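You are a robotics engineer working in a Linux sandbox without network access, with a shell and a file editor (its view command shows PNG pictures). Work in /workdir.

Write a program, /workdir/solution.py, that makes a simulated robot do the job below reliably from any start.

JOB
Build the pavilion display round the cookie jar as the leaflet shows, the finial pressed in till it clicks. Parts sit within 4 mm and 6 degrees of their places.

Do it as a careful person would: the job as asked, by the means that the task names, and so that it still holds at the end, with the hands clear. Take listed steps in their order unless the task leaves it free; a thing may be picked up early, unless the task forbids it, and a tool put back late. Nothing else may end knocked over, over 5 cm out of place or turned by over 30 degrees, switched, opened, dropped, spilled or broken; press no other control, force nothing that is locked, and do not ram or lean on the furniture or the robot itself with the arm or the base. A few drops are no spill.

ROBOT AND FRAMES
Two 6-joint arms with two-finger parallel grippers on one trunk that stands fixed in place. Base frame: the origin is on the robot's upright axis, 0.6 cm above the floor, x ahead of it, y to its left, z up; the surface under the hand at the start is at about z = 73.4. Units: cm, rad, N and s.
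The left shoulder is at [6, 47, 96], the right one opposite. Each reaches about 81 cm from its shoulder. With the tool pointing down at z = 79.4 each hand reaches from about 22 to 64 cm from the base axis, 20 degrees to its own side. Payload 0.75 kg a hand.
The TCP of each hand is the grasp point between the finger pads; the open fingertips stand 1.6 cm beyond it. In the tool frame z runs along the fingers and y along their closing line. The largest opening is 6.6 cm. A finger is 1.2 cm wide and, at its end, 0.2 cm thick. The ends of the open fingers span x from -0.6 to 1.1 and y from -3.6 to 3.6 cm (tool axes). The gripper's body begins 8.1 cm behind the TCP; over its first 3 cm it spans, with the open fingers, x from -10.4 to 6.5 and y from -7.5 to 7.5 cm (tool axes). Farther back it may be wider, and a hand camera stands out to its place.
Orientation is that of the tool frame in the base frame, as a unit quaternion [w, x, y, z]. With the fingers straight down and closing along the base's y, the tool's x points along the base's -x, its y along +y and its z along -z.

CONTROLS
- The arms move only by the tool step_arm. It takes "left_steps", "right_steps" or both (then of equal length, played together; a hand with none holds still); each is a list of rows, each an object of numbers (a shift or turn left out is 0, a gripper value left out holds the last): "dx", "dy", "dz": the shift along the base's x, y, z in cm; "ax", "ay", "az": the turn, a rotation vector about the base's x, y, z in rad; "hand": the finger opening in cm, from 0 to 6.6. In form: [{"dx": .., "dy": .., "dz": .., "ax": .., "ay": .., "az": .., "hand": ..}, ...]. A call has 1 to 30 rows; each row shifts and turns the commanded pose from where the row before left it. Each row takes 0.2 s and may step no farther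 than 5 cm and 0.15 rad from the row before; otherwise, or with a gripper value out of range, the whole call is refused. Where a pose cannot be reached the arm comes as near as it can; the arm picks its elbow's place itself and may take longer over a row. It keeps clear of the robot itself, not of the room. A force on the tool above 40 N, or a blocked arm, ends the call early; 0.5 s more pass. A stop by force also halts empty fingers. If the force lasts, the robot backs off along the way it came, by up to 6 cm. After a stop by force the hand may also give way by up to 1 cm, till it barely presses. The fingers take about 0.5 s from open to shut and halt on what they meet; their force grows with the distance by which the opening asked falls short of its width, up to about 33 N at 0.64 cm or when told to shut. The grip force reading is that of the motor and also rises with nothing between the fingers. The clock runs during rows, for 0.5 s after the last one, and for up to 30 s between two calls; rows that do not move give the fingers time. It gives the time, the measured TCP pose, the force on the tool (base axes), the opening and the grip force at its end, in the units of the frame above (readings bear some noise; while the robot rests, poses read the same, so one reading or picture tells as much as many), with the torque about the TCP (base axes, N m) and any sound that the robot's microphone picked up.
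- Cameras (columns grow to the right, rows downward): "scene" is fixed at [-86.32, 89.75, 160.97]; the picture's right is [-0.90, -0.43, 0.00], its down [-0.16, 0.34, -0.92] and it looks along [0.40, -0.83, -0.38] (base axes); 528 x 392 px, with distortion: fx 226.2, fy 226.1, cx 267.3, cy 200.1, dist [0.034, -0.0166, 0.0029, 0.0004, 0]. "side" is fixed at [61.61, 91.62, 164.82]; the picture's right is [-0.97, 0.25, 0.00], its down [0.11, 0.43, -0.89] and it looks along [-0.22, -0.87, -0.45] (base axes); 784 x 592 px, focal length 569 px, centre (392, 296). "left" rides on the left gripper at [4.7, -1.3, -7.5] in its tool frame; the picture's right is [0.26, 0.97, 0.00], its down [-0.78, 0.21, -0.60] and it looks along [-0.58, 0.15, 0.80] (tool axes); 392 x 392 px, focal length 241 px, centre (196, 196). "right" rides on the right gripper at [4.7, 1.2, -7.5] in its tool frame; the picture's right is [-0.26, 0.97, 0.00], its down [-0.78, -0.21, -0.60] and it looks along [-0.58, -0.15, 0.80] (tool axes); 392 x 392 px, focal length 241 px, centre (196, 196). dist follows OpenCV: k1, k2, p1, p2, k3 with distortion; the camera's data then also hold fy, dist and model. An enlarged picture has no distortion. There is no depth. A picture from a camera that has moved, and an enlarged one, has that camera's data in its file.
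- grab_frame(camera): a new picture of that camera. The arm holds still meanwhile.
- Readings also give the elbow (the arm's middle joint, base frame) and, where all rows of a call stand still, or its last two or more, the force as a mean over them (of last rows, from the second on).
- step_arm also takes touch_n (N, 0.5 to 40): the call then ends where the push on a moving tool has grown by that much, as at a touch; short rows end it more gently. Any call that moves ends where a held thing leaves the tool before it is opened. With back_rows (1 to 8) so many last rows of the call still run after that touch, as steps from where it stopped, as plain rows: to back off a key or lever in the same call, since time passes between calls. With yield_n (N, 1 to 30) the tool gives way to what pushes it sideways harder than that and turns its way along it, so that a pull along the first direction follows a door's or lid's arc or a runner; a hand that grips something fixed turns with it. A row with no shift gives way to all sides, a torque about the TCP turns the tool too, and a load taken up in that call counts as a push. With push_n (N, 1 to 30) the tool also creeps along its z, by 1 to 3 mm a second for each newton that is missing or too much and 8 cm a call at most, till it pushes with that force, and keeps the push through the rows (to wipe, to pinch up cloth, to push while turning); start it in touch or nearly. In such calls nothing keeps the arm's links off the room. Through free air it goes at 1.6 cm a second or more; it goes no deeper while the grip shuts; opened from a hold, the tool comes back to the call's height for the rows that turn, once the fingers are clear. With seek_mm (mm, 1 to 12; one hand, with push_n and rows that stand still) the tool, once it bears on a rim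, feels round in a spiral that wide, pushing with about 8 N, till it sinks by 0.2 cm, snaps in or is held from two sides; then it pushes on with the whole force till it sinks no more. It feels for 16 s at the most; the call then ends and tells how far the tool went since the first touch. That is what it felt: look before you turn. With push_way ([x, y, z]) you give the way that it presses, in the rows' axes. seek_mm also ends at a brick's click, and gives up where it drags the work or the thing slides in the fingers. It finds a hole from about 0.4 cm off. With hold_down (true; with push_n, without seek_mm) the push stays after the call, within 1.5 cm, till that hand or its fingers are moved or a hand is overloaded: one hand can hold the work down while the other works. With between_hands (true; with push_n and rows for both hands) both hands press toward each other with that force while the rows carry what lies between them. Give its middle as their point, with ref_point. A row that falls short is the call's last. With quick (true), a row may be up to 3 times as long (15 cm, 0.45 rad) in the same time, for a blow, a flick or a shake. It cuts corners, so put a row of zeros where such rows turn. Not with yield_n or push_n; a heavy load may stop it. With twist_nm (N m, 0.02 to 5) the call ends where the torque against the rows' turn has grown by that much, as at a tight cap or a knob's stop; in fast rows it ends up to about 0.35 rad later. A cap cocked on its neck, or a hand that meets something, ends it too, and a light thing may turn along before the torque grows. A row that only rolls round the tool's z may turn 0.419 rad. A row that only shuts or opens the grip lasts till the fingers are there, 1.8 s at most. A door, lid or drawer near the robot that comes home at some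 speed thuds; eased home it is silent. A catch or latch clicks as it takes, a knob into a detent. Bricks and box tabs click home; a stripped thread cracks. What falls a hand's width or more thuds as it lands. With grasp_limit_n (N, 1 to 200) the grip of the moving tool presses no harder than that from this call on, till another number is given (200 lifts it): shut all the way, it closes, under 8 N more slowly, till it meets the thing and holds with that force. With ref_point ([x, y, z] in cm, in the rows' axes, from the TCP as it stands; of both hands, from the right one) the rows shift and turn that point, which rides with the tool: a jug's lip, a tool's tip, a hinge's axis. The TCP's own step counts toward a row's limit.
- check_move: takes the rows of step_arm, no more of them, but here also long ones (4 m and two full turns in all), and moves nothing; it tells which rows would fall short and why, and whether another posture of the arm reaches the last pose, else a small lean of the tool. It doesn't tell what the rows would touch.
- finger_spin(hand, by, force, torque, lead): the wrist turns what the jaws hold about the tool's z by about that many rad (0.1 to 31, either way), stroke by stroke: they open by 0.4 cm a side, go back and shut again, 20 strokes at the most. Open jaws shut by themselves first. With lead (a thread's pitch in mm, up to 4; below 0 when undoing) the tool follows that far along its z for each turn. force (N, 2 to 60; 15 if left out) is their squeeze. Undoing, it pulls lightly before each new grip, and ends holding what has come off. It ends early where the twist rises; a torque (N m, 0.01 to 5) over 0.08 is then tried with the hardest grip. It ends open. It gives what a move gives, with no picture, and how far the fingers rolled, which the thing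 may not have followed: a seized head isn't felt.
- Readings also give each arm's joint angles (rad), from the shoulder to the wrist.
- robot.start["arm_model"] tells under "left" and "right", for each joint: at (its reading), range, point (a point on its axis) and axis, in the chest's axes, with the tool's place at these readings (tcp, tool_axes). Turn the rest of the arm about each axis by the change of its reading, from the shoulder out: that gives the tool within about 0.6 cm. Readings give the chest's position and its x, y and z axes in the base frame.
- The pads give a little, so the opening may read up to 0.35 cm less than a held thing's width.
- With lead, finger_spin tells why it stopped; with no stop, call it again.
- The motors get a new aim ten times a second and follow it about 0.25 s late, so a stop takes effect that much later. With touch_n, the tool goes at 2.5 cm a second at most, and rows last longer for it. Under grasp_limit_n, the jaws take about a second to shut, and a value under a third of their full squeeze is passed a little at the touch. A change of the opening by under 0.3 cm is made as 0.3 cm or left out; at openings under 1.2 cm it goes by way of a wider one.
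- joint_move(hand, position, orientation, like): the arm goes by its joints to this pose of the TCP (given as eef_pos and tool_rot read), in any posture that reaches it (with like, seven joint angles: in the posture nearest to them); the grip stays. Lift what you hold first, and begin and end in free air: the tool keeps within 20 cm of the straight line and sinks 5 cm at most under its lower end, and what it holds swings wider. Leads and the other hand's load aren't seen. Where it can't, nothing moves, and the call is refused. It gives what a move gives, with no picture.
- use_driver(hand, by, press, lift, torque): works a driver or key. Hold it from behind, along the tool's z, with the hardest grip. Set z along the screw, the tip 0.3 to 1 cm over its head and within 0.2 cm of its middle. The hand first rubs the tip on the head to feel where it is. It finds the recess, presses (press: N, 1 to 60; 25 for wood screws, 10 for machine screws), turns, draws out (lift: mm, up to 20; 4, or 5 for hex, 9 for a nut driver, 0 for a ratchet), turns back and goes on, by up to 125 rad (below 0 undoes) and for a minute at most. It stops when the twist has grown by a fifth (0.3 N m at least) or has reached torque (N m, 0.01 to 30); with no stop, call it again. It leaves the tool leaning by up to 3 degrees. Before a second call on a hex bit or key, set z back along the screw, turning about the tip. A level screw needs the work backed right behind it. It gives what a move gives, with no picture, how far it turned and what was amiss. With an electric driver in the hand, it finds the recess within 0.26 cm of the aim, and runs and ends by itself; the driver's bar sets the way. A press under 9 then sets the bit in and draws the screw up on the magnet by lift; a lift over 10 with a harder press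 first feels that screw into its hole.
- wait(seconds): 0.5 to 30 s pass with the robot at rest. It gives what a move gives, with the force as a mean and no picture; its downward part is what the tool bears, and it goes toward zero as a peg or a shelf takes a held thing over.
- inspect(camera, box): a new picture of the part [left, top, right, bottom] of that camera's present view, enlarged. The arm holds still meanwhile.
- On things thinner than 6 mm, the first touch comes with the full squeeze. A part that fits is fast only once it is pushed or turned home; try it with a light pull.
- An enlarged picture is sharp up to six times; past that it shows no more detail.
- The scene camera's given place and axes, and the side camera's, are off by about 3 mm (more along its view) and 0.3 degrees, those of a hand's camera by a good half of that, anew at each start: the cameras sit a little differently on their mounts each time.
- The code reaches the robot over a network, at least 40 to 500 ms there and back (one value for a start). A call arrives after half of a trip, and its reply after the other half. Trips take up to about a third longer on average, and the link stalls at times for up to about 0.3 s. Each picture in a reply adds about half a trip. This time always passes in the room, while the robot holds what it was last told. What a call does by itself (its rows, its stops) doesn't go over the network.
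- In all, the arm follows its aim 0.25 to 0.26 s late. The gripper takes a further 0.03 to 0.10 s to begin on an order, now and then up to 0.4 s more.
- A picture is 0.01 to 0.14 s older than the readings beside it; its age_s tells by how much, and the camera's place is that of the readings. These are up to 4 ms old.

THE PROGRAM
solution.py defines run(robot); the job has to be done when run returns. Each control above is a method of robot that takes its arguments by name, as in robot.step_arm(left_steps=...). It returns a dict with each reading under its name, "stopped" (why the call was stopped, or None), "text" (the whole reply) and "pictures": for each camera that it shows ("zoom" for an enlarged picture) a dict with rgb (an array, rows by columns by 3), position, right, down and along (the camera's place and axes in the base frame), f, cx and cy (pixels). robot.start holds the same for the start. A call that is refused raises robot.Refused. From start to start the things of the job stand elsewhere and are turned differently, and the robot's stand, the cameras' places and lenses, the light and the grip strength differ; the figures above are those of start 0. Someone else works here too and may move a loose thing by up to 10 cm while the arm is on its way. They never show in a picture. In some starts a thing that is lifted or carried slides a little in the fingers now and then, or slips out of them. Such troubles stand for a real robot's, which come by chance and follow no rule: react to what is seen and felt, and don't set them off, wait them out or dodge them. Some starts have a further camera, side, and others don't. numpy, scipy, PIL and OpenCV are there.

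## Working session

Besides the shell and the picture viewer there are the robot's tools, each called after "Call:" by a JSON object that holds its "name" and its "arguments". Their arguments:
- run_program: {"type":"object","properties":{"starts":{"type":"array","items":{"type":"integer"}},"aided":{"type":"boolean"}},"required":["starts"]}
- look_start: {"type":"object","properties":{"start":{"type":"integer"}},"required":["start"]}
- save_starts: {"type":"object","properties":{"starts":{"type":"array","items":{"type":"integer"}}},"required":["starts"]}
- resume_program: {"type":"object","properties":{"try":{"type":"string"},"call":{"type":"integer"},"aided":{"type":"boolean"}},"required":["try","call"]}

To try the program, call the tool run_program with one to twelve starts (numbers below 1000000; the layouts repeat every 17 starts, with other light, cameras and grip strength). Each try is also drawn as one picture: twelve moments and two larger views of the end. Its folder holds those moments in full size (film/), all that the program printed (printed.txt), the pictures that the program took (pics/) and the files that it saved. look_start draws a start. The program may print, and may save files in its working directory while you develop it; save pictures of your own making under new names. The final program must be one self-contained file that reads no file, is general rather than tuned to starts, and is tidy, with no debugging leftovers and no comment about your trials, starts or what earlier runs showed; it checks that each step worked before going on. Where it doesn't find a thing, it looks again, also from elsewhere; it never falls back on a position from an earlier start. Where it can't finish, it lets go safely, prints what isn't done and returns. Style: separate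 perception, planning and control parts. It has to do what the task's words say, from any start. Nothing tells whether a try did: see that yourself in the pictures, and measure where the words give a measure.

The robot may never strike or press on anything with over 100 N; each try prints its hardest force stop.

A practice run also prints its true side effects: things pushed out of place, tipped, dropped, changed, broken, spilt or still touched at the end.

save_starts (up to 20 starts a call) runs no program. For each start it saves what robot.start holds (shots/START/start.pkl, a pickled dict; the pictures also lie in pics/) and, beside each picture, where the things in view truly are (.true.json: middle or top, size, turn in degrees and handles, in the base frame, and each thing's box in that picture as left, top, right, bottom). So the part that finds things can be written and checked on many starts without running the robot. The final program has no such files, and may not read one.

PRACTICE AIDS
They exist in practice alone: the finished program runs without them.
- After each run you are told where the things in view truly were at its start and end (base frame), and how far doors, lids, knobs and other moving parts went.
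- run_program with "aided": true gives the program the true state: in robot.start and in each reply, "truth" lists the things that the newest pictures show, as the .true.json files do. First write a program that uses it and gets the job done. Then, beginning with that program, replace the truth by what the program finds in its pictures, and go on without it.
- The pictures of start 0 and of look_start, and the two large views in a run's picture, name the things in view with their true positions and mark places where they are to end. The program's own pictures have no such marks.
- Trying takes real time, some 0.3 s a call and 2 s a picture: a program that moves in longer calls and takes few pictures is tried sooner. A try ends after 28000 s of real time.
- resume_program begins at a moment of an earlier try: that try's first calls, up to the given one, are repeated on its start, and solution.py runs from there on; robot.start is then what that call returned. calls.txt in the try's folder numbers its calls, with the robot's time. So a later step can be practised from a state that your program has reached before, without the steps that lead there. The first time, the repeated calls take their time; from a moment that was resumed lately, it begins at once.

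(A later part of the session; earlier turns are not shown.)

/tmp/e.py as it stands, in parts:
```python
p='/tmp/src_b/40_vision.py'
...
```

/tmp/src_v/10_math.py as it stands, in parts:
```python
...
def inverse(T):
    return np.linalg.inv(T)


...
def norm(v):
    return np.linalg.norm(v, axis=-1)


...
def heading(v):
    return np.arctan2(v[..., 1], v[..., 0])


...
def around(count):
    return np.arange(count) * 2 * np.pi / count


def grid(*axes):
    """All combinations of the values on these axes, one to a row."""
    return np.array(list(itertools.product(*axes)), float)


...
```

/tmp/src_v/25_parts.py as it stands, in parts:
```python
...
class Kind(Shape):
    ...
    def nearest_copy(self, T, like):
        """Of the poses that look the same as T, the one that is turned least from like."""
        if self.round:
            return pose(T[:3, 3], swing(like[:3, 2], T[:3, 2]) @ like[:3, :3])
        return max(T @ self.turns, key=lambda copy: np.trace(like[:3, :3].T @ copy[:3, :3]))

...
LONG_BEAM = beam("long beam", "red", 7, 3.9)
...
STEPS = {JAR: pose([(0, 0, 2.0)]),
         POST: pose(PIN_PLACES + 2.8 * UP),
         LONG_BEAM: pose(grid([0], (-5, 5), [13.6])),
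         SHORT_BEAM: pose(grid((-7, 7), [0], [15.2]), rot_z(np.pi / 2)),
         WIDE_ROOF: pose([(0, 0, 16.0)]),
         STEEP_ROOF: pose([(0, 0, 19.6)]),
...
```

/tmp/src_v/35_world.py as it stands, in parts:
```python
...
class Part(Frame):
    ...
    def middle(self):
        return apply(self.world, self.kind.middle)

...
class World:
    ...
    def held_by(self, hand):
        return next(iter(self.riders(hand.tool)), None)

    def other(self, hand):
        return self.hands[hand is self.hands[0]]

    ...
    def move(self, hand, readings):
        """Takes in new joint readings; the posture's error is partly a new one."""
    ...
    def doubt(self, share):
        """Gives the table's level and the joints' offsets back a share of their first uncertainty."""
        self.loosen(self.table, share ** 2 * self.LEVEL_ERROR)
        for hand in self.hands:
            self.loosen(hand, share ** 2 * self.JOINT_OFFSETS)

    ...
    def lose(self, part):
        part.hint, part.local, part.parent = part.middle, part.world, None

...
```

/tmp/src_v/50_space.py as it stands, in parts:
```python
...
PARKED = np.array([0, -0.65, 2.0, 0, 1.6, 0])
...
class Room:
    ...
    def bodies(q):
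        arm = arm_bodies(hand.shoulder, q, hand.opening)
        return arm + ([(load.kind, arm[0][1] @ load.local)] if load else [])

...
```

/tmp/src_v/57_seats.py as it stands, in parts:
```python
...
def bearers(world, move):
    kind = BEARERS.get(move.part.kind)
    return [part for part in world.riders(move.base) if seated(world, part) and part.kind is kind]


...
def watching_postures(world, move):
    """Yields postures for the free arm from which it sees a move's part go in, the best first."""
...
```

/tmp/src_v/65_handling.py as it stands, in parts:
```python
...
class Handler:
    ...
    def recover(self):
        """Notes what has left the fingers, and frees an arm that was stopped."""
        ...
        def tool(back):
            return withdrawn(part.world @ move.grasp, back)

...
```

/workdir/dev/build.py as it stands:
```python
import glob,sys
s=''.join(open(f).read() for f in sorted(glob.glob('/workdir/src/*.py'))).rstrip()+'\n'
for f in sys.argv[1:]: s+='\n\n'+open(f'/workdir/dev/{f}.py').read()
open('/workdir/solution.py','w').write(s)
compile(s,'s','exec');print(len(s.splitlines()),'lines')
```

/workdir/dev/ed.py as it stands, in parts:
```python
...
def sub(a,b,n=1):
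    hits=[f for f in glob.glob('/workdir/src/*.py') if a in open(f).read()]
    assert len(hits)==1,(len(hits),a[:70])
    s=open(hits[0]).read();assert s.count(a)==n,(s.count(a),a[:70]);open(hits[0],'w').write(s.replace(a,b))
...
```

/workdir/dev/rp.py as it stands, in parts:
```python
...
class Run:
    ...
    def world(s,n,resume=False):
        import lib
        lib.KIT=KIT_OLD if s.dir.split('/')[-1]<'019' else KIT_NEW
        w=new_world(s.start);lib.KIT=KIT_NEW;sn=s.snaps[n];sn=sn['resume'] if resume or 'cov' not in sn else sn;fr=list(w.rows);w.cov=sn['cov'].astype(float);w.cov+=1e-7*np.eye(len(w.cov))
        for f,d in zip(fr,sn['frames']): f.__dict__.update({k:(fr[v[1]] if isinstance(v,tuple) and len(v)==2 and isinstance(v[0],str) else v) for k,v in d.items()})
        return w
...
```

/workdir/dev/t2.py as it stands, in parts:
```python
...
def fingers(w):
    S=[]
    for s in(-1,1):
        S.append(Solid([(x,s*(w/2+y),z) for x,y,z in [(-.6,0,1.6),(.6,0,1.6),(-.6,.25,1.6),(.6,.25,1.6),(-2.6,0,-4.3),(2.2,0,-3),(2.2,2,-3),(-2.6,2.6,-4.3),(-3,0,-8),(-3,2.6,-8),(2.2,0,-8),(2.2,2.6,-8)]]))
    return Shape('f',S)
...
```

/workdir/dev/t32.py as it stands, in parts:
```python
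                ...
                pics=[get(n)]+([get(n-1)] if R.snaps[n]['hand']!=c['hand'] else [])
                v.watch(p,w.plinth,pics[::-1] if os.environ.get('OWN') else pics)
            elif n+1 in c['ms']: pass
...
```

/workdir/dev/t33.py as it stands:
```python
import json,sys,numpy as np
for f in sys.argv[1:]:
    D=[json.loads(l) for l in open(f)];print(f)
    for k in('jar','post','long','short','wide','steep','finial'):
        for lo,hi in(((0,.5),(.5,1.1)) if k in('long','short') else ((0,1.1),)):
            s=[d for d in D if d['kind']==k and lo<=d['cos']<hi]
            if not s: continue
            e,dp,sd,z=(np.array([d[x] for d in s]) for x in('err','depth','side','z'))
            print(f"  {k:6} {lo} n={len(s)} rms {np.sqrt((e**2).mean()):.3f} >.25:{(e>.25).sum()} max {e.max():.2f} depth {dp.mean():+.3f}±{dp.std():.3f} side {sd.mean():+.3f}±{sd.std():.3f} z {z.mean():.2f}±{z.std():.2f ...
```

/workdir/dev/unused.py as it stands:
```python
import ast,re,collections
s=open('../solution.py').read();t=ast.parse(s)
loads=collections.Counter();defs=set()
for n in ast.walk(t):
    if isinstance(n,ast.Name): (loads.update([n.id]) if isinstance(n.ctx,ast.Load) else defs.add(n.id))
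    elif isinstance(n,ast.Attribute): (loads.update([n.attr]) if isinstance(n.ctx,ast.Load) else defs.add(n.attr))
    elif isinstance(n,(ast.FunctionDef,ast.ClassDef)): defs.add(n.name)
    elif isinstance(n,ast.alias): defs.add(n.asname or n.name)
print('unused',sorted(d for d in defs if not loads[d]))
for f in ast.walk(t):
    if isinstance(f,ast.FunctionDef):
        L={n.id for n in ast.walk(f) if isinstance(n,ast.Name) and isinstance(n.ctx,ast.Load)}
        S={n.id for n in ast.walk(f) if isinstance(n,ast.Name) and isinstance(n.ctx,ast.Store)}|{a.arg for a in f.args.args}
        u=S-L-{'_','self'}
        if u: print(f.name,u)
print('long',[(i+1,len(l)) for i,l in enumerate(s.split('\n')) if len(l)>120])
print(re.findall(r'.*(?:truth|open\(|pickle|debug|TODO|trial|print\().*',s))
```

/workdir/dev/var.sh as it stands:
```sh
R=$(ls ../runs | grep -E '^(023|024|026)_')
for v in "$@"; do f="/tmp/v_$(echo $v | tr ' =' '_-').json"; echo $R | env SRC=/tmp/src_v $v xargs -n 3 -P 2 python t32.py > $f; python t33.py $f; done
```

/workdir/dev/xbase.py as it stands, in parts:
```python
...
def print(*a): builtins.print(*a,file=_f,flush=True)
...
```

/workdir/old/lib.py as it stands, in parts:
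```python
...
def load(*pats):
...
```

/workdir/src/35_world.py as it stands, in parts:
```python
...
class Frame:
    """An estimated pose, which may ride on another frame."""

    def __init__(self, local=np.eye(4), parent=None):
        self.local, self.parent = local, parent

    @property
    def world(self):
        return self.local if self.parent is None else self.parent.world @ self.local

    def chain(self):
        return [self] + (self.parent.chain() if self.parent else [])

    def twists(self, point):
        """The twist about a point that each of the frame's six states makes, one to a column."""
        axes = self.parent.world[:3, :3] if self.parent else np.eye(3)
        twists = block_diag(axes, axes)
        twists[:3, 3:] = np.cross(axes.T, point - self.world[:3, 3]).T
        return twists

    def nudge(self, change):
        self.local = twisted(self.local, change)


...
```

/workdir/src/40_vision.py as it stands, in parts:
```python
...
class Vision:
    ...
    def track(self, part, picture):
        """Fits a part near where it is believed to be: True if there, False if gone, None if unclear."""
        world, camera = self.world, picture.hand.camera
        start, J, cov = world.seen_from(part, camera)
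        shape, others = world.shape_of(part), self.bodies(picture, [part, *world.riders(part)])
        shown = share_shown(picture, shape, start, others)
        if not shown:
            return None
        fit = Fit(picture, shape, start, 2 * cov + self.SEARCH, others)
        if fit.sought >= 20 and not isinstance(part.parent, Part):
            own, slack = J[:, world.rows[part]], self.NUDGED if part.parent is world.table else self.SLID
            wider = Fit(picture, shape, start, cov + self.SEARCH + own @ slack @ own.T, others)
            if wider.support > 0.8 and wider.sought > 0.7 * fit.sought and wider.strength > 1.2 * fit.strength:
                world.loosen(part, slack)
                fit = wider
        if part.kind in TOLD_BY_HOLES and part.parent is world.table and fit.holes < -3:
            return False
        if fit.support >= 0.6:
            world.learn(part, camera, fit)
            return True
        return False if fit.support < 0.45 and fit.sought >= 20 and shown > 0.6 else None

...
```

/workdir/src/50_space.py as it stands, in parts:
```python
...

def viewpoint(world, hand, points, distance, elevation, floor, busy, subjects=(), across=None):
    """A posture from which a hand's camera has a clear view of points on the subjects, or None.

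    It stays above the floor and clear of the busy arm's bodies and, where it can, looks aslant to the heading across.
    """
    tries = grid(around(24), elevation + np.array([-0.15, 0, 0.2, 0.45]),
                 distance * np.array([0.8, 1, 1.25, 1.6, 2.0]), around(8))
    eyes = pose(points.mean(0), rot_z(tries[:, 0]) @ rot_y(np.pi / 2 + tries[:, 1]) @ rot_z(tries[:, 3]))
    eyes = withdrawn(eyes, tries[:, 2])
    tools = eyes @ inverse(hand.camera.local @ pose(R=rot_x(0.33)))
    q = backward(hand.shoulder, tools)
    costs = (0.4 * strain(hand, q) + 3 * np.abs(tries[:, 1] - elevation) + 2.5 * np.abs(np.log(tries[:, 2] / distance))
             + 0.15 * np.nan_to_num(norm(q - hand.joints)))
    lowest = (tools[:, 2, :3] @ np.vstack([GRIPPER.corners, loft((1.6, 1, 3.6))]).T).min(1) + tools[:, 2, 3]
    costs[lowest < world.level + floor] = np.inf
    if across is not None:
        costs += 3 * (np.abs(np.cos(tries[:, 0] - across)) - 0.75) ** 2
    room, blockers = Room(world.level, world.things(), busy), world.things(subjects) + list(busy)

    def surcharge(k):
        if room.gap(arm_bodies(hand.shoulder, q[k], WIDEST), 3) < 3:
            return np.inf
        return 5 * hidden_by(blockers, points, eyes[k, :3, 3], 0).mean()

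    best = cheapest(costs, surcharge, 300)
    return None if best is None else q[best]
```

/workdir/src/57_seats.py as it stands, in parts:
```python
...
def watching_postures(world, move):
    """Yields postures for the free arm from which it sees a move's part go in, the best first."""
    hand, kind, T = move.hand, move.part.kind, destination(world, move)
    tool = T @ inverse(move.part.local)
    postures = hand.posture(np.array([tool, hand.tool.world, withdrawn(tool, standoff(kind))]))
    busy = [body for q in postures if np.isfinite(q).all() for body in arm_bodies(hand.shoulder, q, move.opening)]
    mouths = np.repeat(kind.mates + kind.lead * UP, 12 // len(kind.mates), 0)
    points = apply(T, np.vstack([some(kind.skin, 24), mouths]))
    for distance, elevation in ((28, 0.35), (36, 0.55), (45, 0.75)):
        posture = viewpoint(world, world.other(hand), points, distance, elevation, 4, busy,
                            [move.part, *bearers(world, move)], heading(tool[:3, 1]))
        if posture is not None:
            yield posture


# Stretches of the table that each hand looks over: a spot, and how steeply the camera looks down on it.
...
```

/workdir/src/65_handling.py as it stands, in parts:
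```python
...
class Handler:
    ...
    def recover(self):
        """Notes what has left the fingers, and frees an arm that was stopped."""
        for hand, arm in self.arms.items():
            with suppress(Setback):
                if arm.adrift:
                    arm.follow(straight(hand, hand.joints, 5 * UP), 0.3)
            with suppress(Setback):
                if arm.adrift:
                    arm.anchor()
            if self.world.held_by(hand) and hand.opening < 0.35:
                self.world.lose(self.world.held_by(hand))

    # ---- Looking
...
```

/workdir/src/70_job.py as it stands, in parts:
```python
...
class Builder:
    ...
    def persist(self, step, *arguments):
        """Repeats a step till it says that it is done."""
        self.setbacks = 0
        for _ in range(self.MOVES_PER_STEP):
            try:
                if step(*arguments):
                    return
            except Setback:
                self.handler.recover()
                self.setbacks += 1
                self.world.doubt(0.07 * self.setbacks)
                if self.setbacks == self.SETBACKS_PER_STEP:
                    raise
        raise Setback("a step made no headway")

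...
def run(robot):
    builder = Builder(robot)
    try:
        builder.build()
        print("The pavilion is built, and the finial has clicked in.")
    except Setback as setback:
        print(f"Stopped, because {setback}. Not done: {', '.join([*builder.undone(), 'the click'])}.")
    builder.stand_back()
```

```bash
cd /workdir/dev; python - <<'EOF'
import json,glob
F=['/tmp/A.json']+sorted(glob.glob('/tmp/v_*.json'));print(F)
D=[{(d['run'],d['n']):d for d in map(json.loads,open(f))} for f in F]
for k,d in D[0].items():
    if d['kind']=='long' and d['cos']<.7 or max(x[k]['err'] for x in D)>.3: print(k,d['kind'],d['re'],d['cos'],[(round(x[k]['depth'],2),round(x[k]['side'],2)) for x in D])
EOF
cat > t34.py <<'EOF'
from rp import *
import lib
for a in sys.argv[1:]:
    name,n=a.split(':');R=Run(name);ns=[k for k in sorted(R.files) if k>int(n)]
    w=R.world(ns[1]);h=[h for h in w.hands if w.held_by(h)][0];p=w.held_by(h);o=w.other(h);w.move(o,PARKED)
    seat=min(STEPS[p.kind],key=lambda s:norm((w.plinth.world@s)[:2,3]-p.middle[:2]))
    mv=namedtuple('M','part base place hand opening')(p,w.plinth,p.kind.nearest_copy(seat,inverse(w.plinth.world)@p.world),h,3.8)
    def ch(costs,sur,most):
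        T=grid(around(24), .35 + np.array([-0.15, 0, 0.2, 0.45]),28 * np.array([0.8, 1, 1.25, 1.6, 2.0]), around(8))
        print(a,p.middle,o.shoulder)
        for az in around(24):
            c=np.where(T[:,0]==az,costs,np.inf);k=_c(c,sur,40)
            if k is not None and c[k]<6: print('   az %4.0f cos %.2f cost %.2f sur %.2f'%(np.degrees(az),abs(np.cos(az-heading(h.tool.world[:3,1]))),c[k],sur(k)),T[k,1:])
        return 0
    _c=cheapest;lib.cheapest=ch;next(watching_postures(w,mv))
EOF
python t34.py 026_start84136:382 023_start1025:438 024_start517846:377 024_start692378:482
```

```text
['/tmp/A.json', '/tmp/v_BW-0.77.json', '/tmp/v_MS-2.json', '/tmp/v_OWN-1.json', '/tmp/v_SW-0.08.json', '/tmp/v_SWL-0.03.json']
('023_start2003', 482) long 0 0.21 [(0.05, 0.09), (-0.09, 0.1), (0.05, 0.09), (0.05, 0.09), (0.04, 0.1), (0.04, 0.09)]
('023_start1025', 438) long 4 0.22 [(0.34, -0.05), (0.21, -0.05), (0.44, -0.05), (0.4, -0.05), (0.65, -0.07), (-0.23, -0.06)]
('023_start1025', 575) long 0 0.45 [(0.05, -0.25), (0.05, -0.26), (0.05, -0.25), (0.05, -0.25), (0.06, -0.26), (0.06, -0.24)]
('023_start1025', 653) short 0 0.75 [(0.11, -0.23), (0.1, -0.23), (0.08, -0.33), (0.11, -0.24), (0.11, -0.23), (0.01, -0.22)]
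('023_start2008', 474) long 0 0.34 [(0.17, 0.03), (0.17, 0.02), (0.17, 0.03), (0.16, 0.03), (0.15, 0.03), (0.15, 0.02)]
('023_start2009', 491) short 0 0.85 [(0.05, -0.07), (0.02, -0.08), (0.19, -0.44), (0.05, -0.07), (0.04, -0.07), (0.06, -0.07)]
('024_start183849', 384) long 0 0.96 [(0.12, -0.11), (0.11, -0.1), (0.38, -0.14), (0.12, -0.11), (0.12, -0.11), (0.13, -0.11)]
('024_start183849', 462) long 0 1.0 [(0.2, -0.1), (0.3, -0.11), (0.19, -0.1), (0.32, -0.1), (0.2, -0.1), (0.21, -0.1)]
('024_start357419', 359) long 0 0.96 [(0.02, -0.07), (0.01, -0.06), (0.3, -0.1), (0.03, -0.07), (0.03, -0.07), (0.04, -0.07)]
('024_start517846', 377) long 2 0.34 [(0.43, 0.1), (0.34, 0.1), (0.43, 0.1), (0.43, 0.1), (0.47, 0.09), (0.34, 0.1)]
('024_start692378', 482) long 2 0.33 [(0.39, -0.03), (0.3, -0.03), (0.39, -0.03), (0.39, -0.03), (0.39, -0.04), (0.21, -0.02)]
('024_start562509', 465) long 0 0.6 [(-0.01, 0.01), (-0.01, 0.01), (-0.0, 0.01), (-0.01, 0.01), (-0.01, 0.01), (-0.01, 0.02)]
('024_start649510', 392) long 0 0.37 [(0.13, -0.15), (0.11, -0.15), (0.13, -0.15), (0.13, -0.14), (0.16, -0.15), (0.1, -0.14)]
('026_start428074', 488) long 0 0.98 [(-0.24, 0.12), (-0.23, 0.13), (-0.24, 0.12), (-0.24, 0.13), (-0.24, 0.12), (-0.24, 0.12)]
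('026_start553580', 363) long 0 0.35 [(0.25, 0.06), (0.18, 0.06), (0.25, 0.06), (0.12, 0.07), (0.27, 0.05), (0.05, 0.07)]
('026_start620214', 424) long 4 0.27 [(0.3, -0.03), (0.27, -0.04), (-0.31, 0.11), (-0.3, 0.07), (0.83, -0.06), (0.43, -0.02)]
('026_start84136', 569) long 4 0.27 [(0.37, 0.01), (0.15, 0.04), (-0.19, 0.09), (-0.25, 0.09), (0.84, -0.04), (0.7, -0.01)]
026_start84136:382 [55.934 -6.814 92.791] [ 6. 47. 96.]
   az    0 cos 1.00 cost 0.95 sur 1.53 [ 0.35  28.     0.785]
   az   15 cos 0.96 cost 2.45 sur 1.25 [ 0.2   28.     0.785]
   az  255 cos 0.24 cost 1.68 sur 0.14 [ 0.35  28.     3.927]
   az  270 cos 0.02 cost 2.13 sur 0.00 [ 0.35  28.     4.712]
   az  285 cos 0.28 cost 1.09 sur 0.14 [ 0.35  28.     0.785]
   az  300 cos 0.52 cost 1.20 sur 0.97 [ 0.35  22.4    0.785]
   az  315 cos 0.72 cost 1.27 sur 1.25 [ 0.2   28.     3.142]
   az  330 cos 0.88 cost 0.51 sur 1.53 [ 0.35  28.     2.356]
   az  345 cos 0.97 cost 0.60 sur 1.53 [ 0.35  28.     2.356]
023_start1025:438 [ 49.074 -20.673  92.776] [ 6. 47. 96.]
   az  255 cos 0.03 cost 2.40 sur 0.00 [ 0.35  28.     3.927]
   az  270 cos 0.23 cost 1.44 sur 0.00 [ 0.35  28.     4.712]
   az  285 cos 0.48 cost 0.65 sur 1.67 [ 0.35  28.     0.785]
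   az  300 cos 0.69 cost 0.69 sur 1.67 [ 0.35 28.    0.  ]
   az  315 cos 0.85 cost 0.46 sur 1.53 [ 0.35  28.     2.356]
   az  330 cos 0.96 cost 0.62 sur 1.39 [ 0.35  28.     1.571]
   az  345 cos 1.00 cost 1.07 sur 0.42 [ 0.35  28.     5.498]
024_start517846:377 [ 58.888 -16.38   95.079] [ 6. 47. 96.]
   az    0 cos 1.00 cost 2.16 sur 0.14 [ 0.35  35.     5.498]
   az  255 cos 0.17 cost 4.28 sur 0.14 [ 0.2   35.     3.142]
   az  270 cos 0.09 cost 2.06 sur 0.00 [ 0.35  28.     3.927]
   az  285 cos 0.34 cost 1.06 sur 0.42 [ 0.35  28.     5.498]
   az  300 cos 0.57 cost 0.52 sur 1.94 [ 0.35  28.     0.785]
   az  315 cos 0.77 cost 0.56 sur 1.39 [ 0.35  28.     2.356]
   az  330 cos 0.91 cost 0.49 sur 1.25 [ 0.35  28.     1.571]
   az  345 cos 0.98 cost 0.83 sur 0.97 [ 0.35  28.     0.785]
024_start692378:482 [ 56.643 -17.672  93.857] [ 6. 47. 96.]
   az    0 cos 0.98 cost 3.01 sur 0.14 [ 0.35  44.8    5.498]
   az  255 cos 0.43 cost 2.10 sur 1.53 [ 0.35  28.     3.142]
   az  270 cos 0.18 cost 1.73 sur 0.00 [ 0.35  28.     3.927]
   az  285 cos 0.08 cost 1.85 sur 0.00 [ 0.35  28.     1.571]
   az  300 cos 0.33 cost 1.00 sur 0.42 [ 0.35  28.     0.785]
   az  315 cos 0.57 cost 0.60 sur 1.94 [ 0.35  28.     2.356]
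   az  330 cos 0.76 cost 0.43 sur 1.39 [ 0.35  28.     1.571]
   az  345 cos 0.90 cost 0.75 sur 1.25 [ 0.35  28.     0.785]
```

```bash
cd /workdir/dev; sed -i "s|^                v.watch(p,w.plinth,pics\[::-1\] if os.environ.get('OWN') else pics)|&\n                if os.environ.get('V'): print(n,p.local[:3,3],misfit(w,mv).mean(0))|" t32.py; sh var.sh "MS=6" "MS=4"; V=1 K=long SRC=/tmp/src_v MS=6 python t32.py 026_start794646 | tail -22 | cut -c1-150
```

```text
/tmp/v_MS-6.json
  long   0 n=10 rms 0.291 >.25:6 max 0.44 depth +0.206±0.150 side -0.012±0.109 z -0.56±0.27
  long   0.5 n=62 rms 0.142 >.25:3 max 0.29 depth +0.004±0.093 side -0.049±0.076 z -0.47±0.16
  short  0 n=28 rms 0.114 >.25:0 max 0.22 depth +0.039±0.071 side -0.003±0.069 z -0.57±0.17
  short  0.5 n=44 rms 0.141 >.25:2 max 0.30 depth +0.037±0.094 side -0.028±0.076 z -0.47±0.17
/tmp/v_MS-4.json
  long   0 n=10 rms 0.294 >.25:7 max 0.44 depth +0.188±0.184 side -0.014±0.108 z -0.56±0.27
  long   0.5 n=62 rms 0.142 >.25:3 max 0.29 depth +0.004±0.093 side -0.049±0.076 z -0.47±0.16
  short  0 n=28 rms 0.122 >.25:0 max 0.24 depth +0.044±0.080 side -0.002±0.069 z -0.57±0.17
  short  0.5 n=44 rms 0.141 >.25:2 max 0.30 depth +0.037±0.094 side -0.028±0.076 z -0.47±0.17
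495 [ 0.512 -0.012  1.091] [ 0.191 -0.099  7.044]
500 [0.459 0.008 1.09 ] [ 1.074 -0.296  4.506]
511 [0.522 0.018 1.031] [ 1.211 -0.07   3.956]
516 [0.497 0.021 1.052] [1.146 0.028 5.232]
520 [0.484 0.023 1.076] [ 1.114 -0.3    4.331]
526 [0.513 0.024 1.033] [ 1.142 -0.118  3.95 ]
531 [0.5   0.025 1.036] [ 1.141 -0.14   5.277]
535 [0.483 0.024 1.083] [ 0.86  -0.252  4.382]
543 [0.492 0.024 1.053] [ 1.203 -0.185  3.947]
548 [0.483 0.025 1.044] [ 1.152 -0.194  5.177]
552 [0.473 0.025 1.071] [0.853 0.122 4.199]
559 [0.48  0.025 1.041] [ 1.1   -0.021  3.949]
564 [0.479 0.025 1.018] [ 1.144 -0.038  5.468]
568 [0.467 0.023 1.075] [ 0.397 -0.641  4.542]
576 [0.503 0.02  1.076] [-0.045 -0.264  3.492]
582 [0.521 0.022 1.041] [-0.105 -0.093  5.744]
587 [0.513 0.021 1.039] [-0.366  0.352  4.31 ]
592 [0.518 0.022 0.981] [-0.145  0.274  3.643]
598 [0.531 0.025 0.983] [-0.155  0.298  5.576]
604 [0.487 0.026 1.   ] [ 0.014 -0.089  4.309]
613 [0.498 0.025 1.003] [-0.007  0.106  3.327]
{"run": "026_start794646", "n": 487, "kind": "long", "re": 6, "cos": 0.94, "err": 0.131, "depth": -0.104, "side": 0.021, "z": -0.52}
```

```bash
cd /workdir/dev; export K="jar wide steep finial"; sh var.sh "MS=0" "MS=6.01"
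```

```text
/tmp/v_MS-0.json
  jar    0 n=36 rms 0.111 >.25:0 max 0.24 depth +0.047±0.069 side -0.040±0.060 z -0.51±0.12
  wide   0 n=36 rms 0.163 >.25:3 max 0.31 depth -0.017±0.085 side -0.091±0.074 z -0.46±0.11
  steep  0 n=36 rms 0.117 >.25:0 max 0.20 depth -0.017±0.069 side -0.035±0.073 z -0.45±0.19
  finial 0 n=36 rms 0.079 >.25:1 max 0.31 depth +0.015±0.039 side -0.006±0.067 z -0.58±0.15
/tmp/v_MS-6.01.json
  jar    0 n=36 rms 0.111 >.25:0 max 0.24 depth +0.047±0.069 side -0.040±0.060 z -0.51±0.12
  wide   0 n=36 rms 0.163 >.25:3 max 0.31 depth -0.017±0.085 side -0.091±0.074 z -0.46±0.11
  steep  0 n=36 rms 0.117 >.25:0 max 0.20 depth -0.016±0.069 side -0.035±0.073 z -0.45±0.19
  finial 0 n=36 rms 0.082 >.25:1 max 0.31 depth +0.018±0.043 side -0.004±0.068 z -0.58±0.15
```

```bash
cd /workdir/dev; cat ed.py; cat > /tmp/e.py <<'EOF'
from ed import *
sub("""    @property
    def merit(self):""","""    @property
    def misses(self):
        return (1 - self.support) * self.sought

    @property
    def merit(self):""")
sub("""            if wider.support > 0.8 and wider.sought > 0.7 * fit.sought and wider.strength > 1.2 * fit.strength:
""","""            better = wider.strength > 1.2 * fit.strength or slack is self.SLID and wider.misses < fit.misses - 6
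            if better and wider.support > 0.8 and wider.sought > 0.7 * fit.sought:
""")
sub("subjects=(), across=None):","subjects=(), dislike=np.zeros_like):")
sub("""    It stays above the floor and clear of the busy arm's bodies and, where it can, looks aslant to the heading across.
""","""    It stays above the floor and clear of the busy arm's bodies. dislike gives a cost for each heading of the view.
""")
sub("""             + 0.15 * np.nan_to_num(norm(q - hand.joints)))
""","""             + 0.15 * np.nan_to_num(norm(q - hand.joints)) + dislike(tries[:, 0]))
""")
sub("""    if across is not None:
        costs += 3 * (np.abs(np.cos(tries[:, 0] - across)) - 0.75) ** 2
""","")
sub("""mouths]))
    for distance, elevation in""","""mouths]))

    def dislike(headings):
        \"\"\"Aslant to the closing line is best. Seen along its length, a long beam's distance is hard to judge.\"\"\"
        broadside = np.abs(np.cos(headings - heading(tool[:3, 1])))
        return 3 * (broadside - 0.75) ** 2 + 2.5 * (broadside < 0.55) * (kind is LONG_BEAM)

    for distance, elevation in""")
sub("[move.part, *bearers(world, move)], heading(tool[:3, 1]))","[move.part, *bearers(world, move)], dislike)")
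sub("""            if self.world.held_by(hand) and hand.opening < 0.35:
                self.world.lose(self.world.held_by(hand))
""","""            load = self.world.held_by(hand)
            if load and hand.opening < 0.35:
                print(f"The {load.kind.name} has slipped out of the fingers.")
                self.world.lose(load)
""")
sub("""            except Setback:
                self.handler.recover()
                self.setbacks += 1
                self.world.doubt(0.07 * self.setbacks)
                if self.setbacks == self.SETBACKS_PER_STEP:
                    raise
""","""            except Setback as setback:
                self.handler.recover()
                self.setbacks += 1
                if self.setbacks == self.SETBACKS_PER_STEP:
                    raise
                print(f"Trying again, because {setback}.")
                self.world.doubt(0.07 * self.setbacks)
""")
EOF
PYTHONPATH=. python /tmp/e.py; python build.py; python unused.py; python t34.py 026_start84136:382 | head; python build.py log s1; python -c "
print([(n,n%17) for n in (84136,620214,1025,517846,692378,794646)])
import secrets
print([secrets.randbelow(50000)*17+m for m in (3,9,2,1,6,8)])"
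```

```text
import glob
def sub(a,b,n=1):
    hits=[f for f in glob.glob('/workdir/src/*.py') if a in open(f).read()]
    assert len(hits)==1,(len(hits),a[:70])
    s=open(hits[0]).read();assert s.count(a)==n,(s.count(a),a[:70]);open(hits[0],'w').write(s.replace(a,b))
def between(a,z,b):
    "replace from the start of a up to (not including) z"
    hits=[f for f in glob.glob('/workdir/src/*.py') if a in open(f).read()]
    assert len(hits)==1,(len(hits),a[:70])
    s=open(hits[0]).read();assert s.count(a)==1,a;i=s.index(a);j=s.index(z,i+1) if z else len(s);open(hits[0],'w').write(s[:i]+b+s[j:])
2402 lines
unused ['_']
long []
['                print(f"The {load.kind.name} has slipped out of the fingers.")', '                print(f"Trying again, because {setback}.")', '        print("The pavilion is built, and the finial has clicked in.")', '        print(f"Stopped, because {setback}. Not done: {\', \'.join([*builder.undone(), \'the click\'])}.")']
026_start84136:382 [55.934 -6.814 92.791] [ 6. 47. 96.]
   az    0 cos 1.00 cost 0.95 sur 1.53 [ 0.35  28.     0.785]
   az   15 cos 0.96 cost 2.45 sur 1.25 [ 0.2   28.     0.785]
   az  255 cos 0.24 cost 4.18 sur 0.14 [ 0.35  28.     3.927]
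   az  270 cos 0.02 cost 4.63 sur 0.00 [ 0.35  28.     4.712]
   az  285 cos 0.28 cost 3.59 sur 0.14 [ 0.35  28.     0.785]
   az  300 cos 0.52 cost 3.70 sur 0.97 [ 0.35  22.4    0.785]
   az  315 cos 0.72 cost 1.27 sur 1.25 [ 0.2   28.     3.142]
   az  330 cos 0.88 cost 0.51 sur 1.53 [ 0.35  28.     2.356]
   az  345 cos 0.97 cost 0.60 sur 1.53 [ 0.35  28.     2.356]
2529 lines
[(84136, 3), (620214, 3), (1025, 5), (517846, 9), (692378, 2), (794646, 15)]
[553098, 347982, 278122, 121449, 305683, 53898]
```

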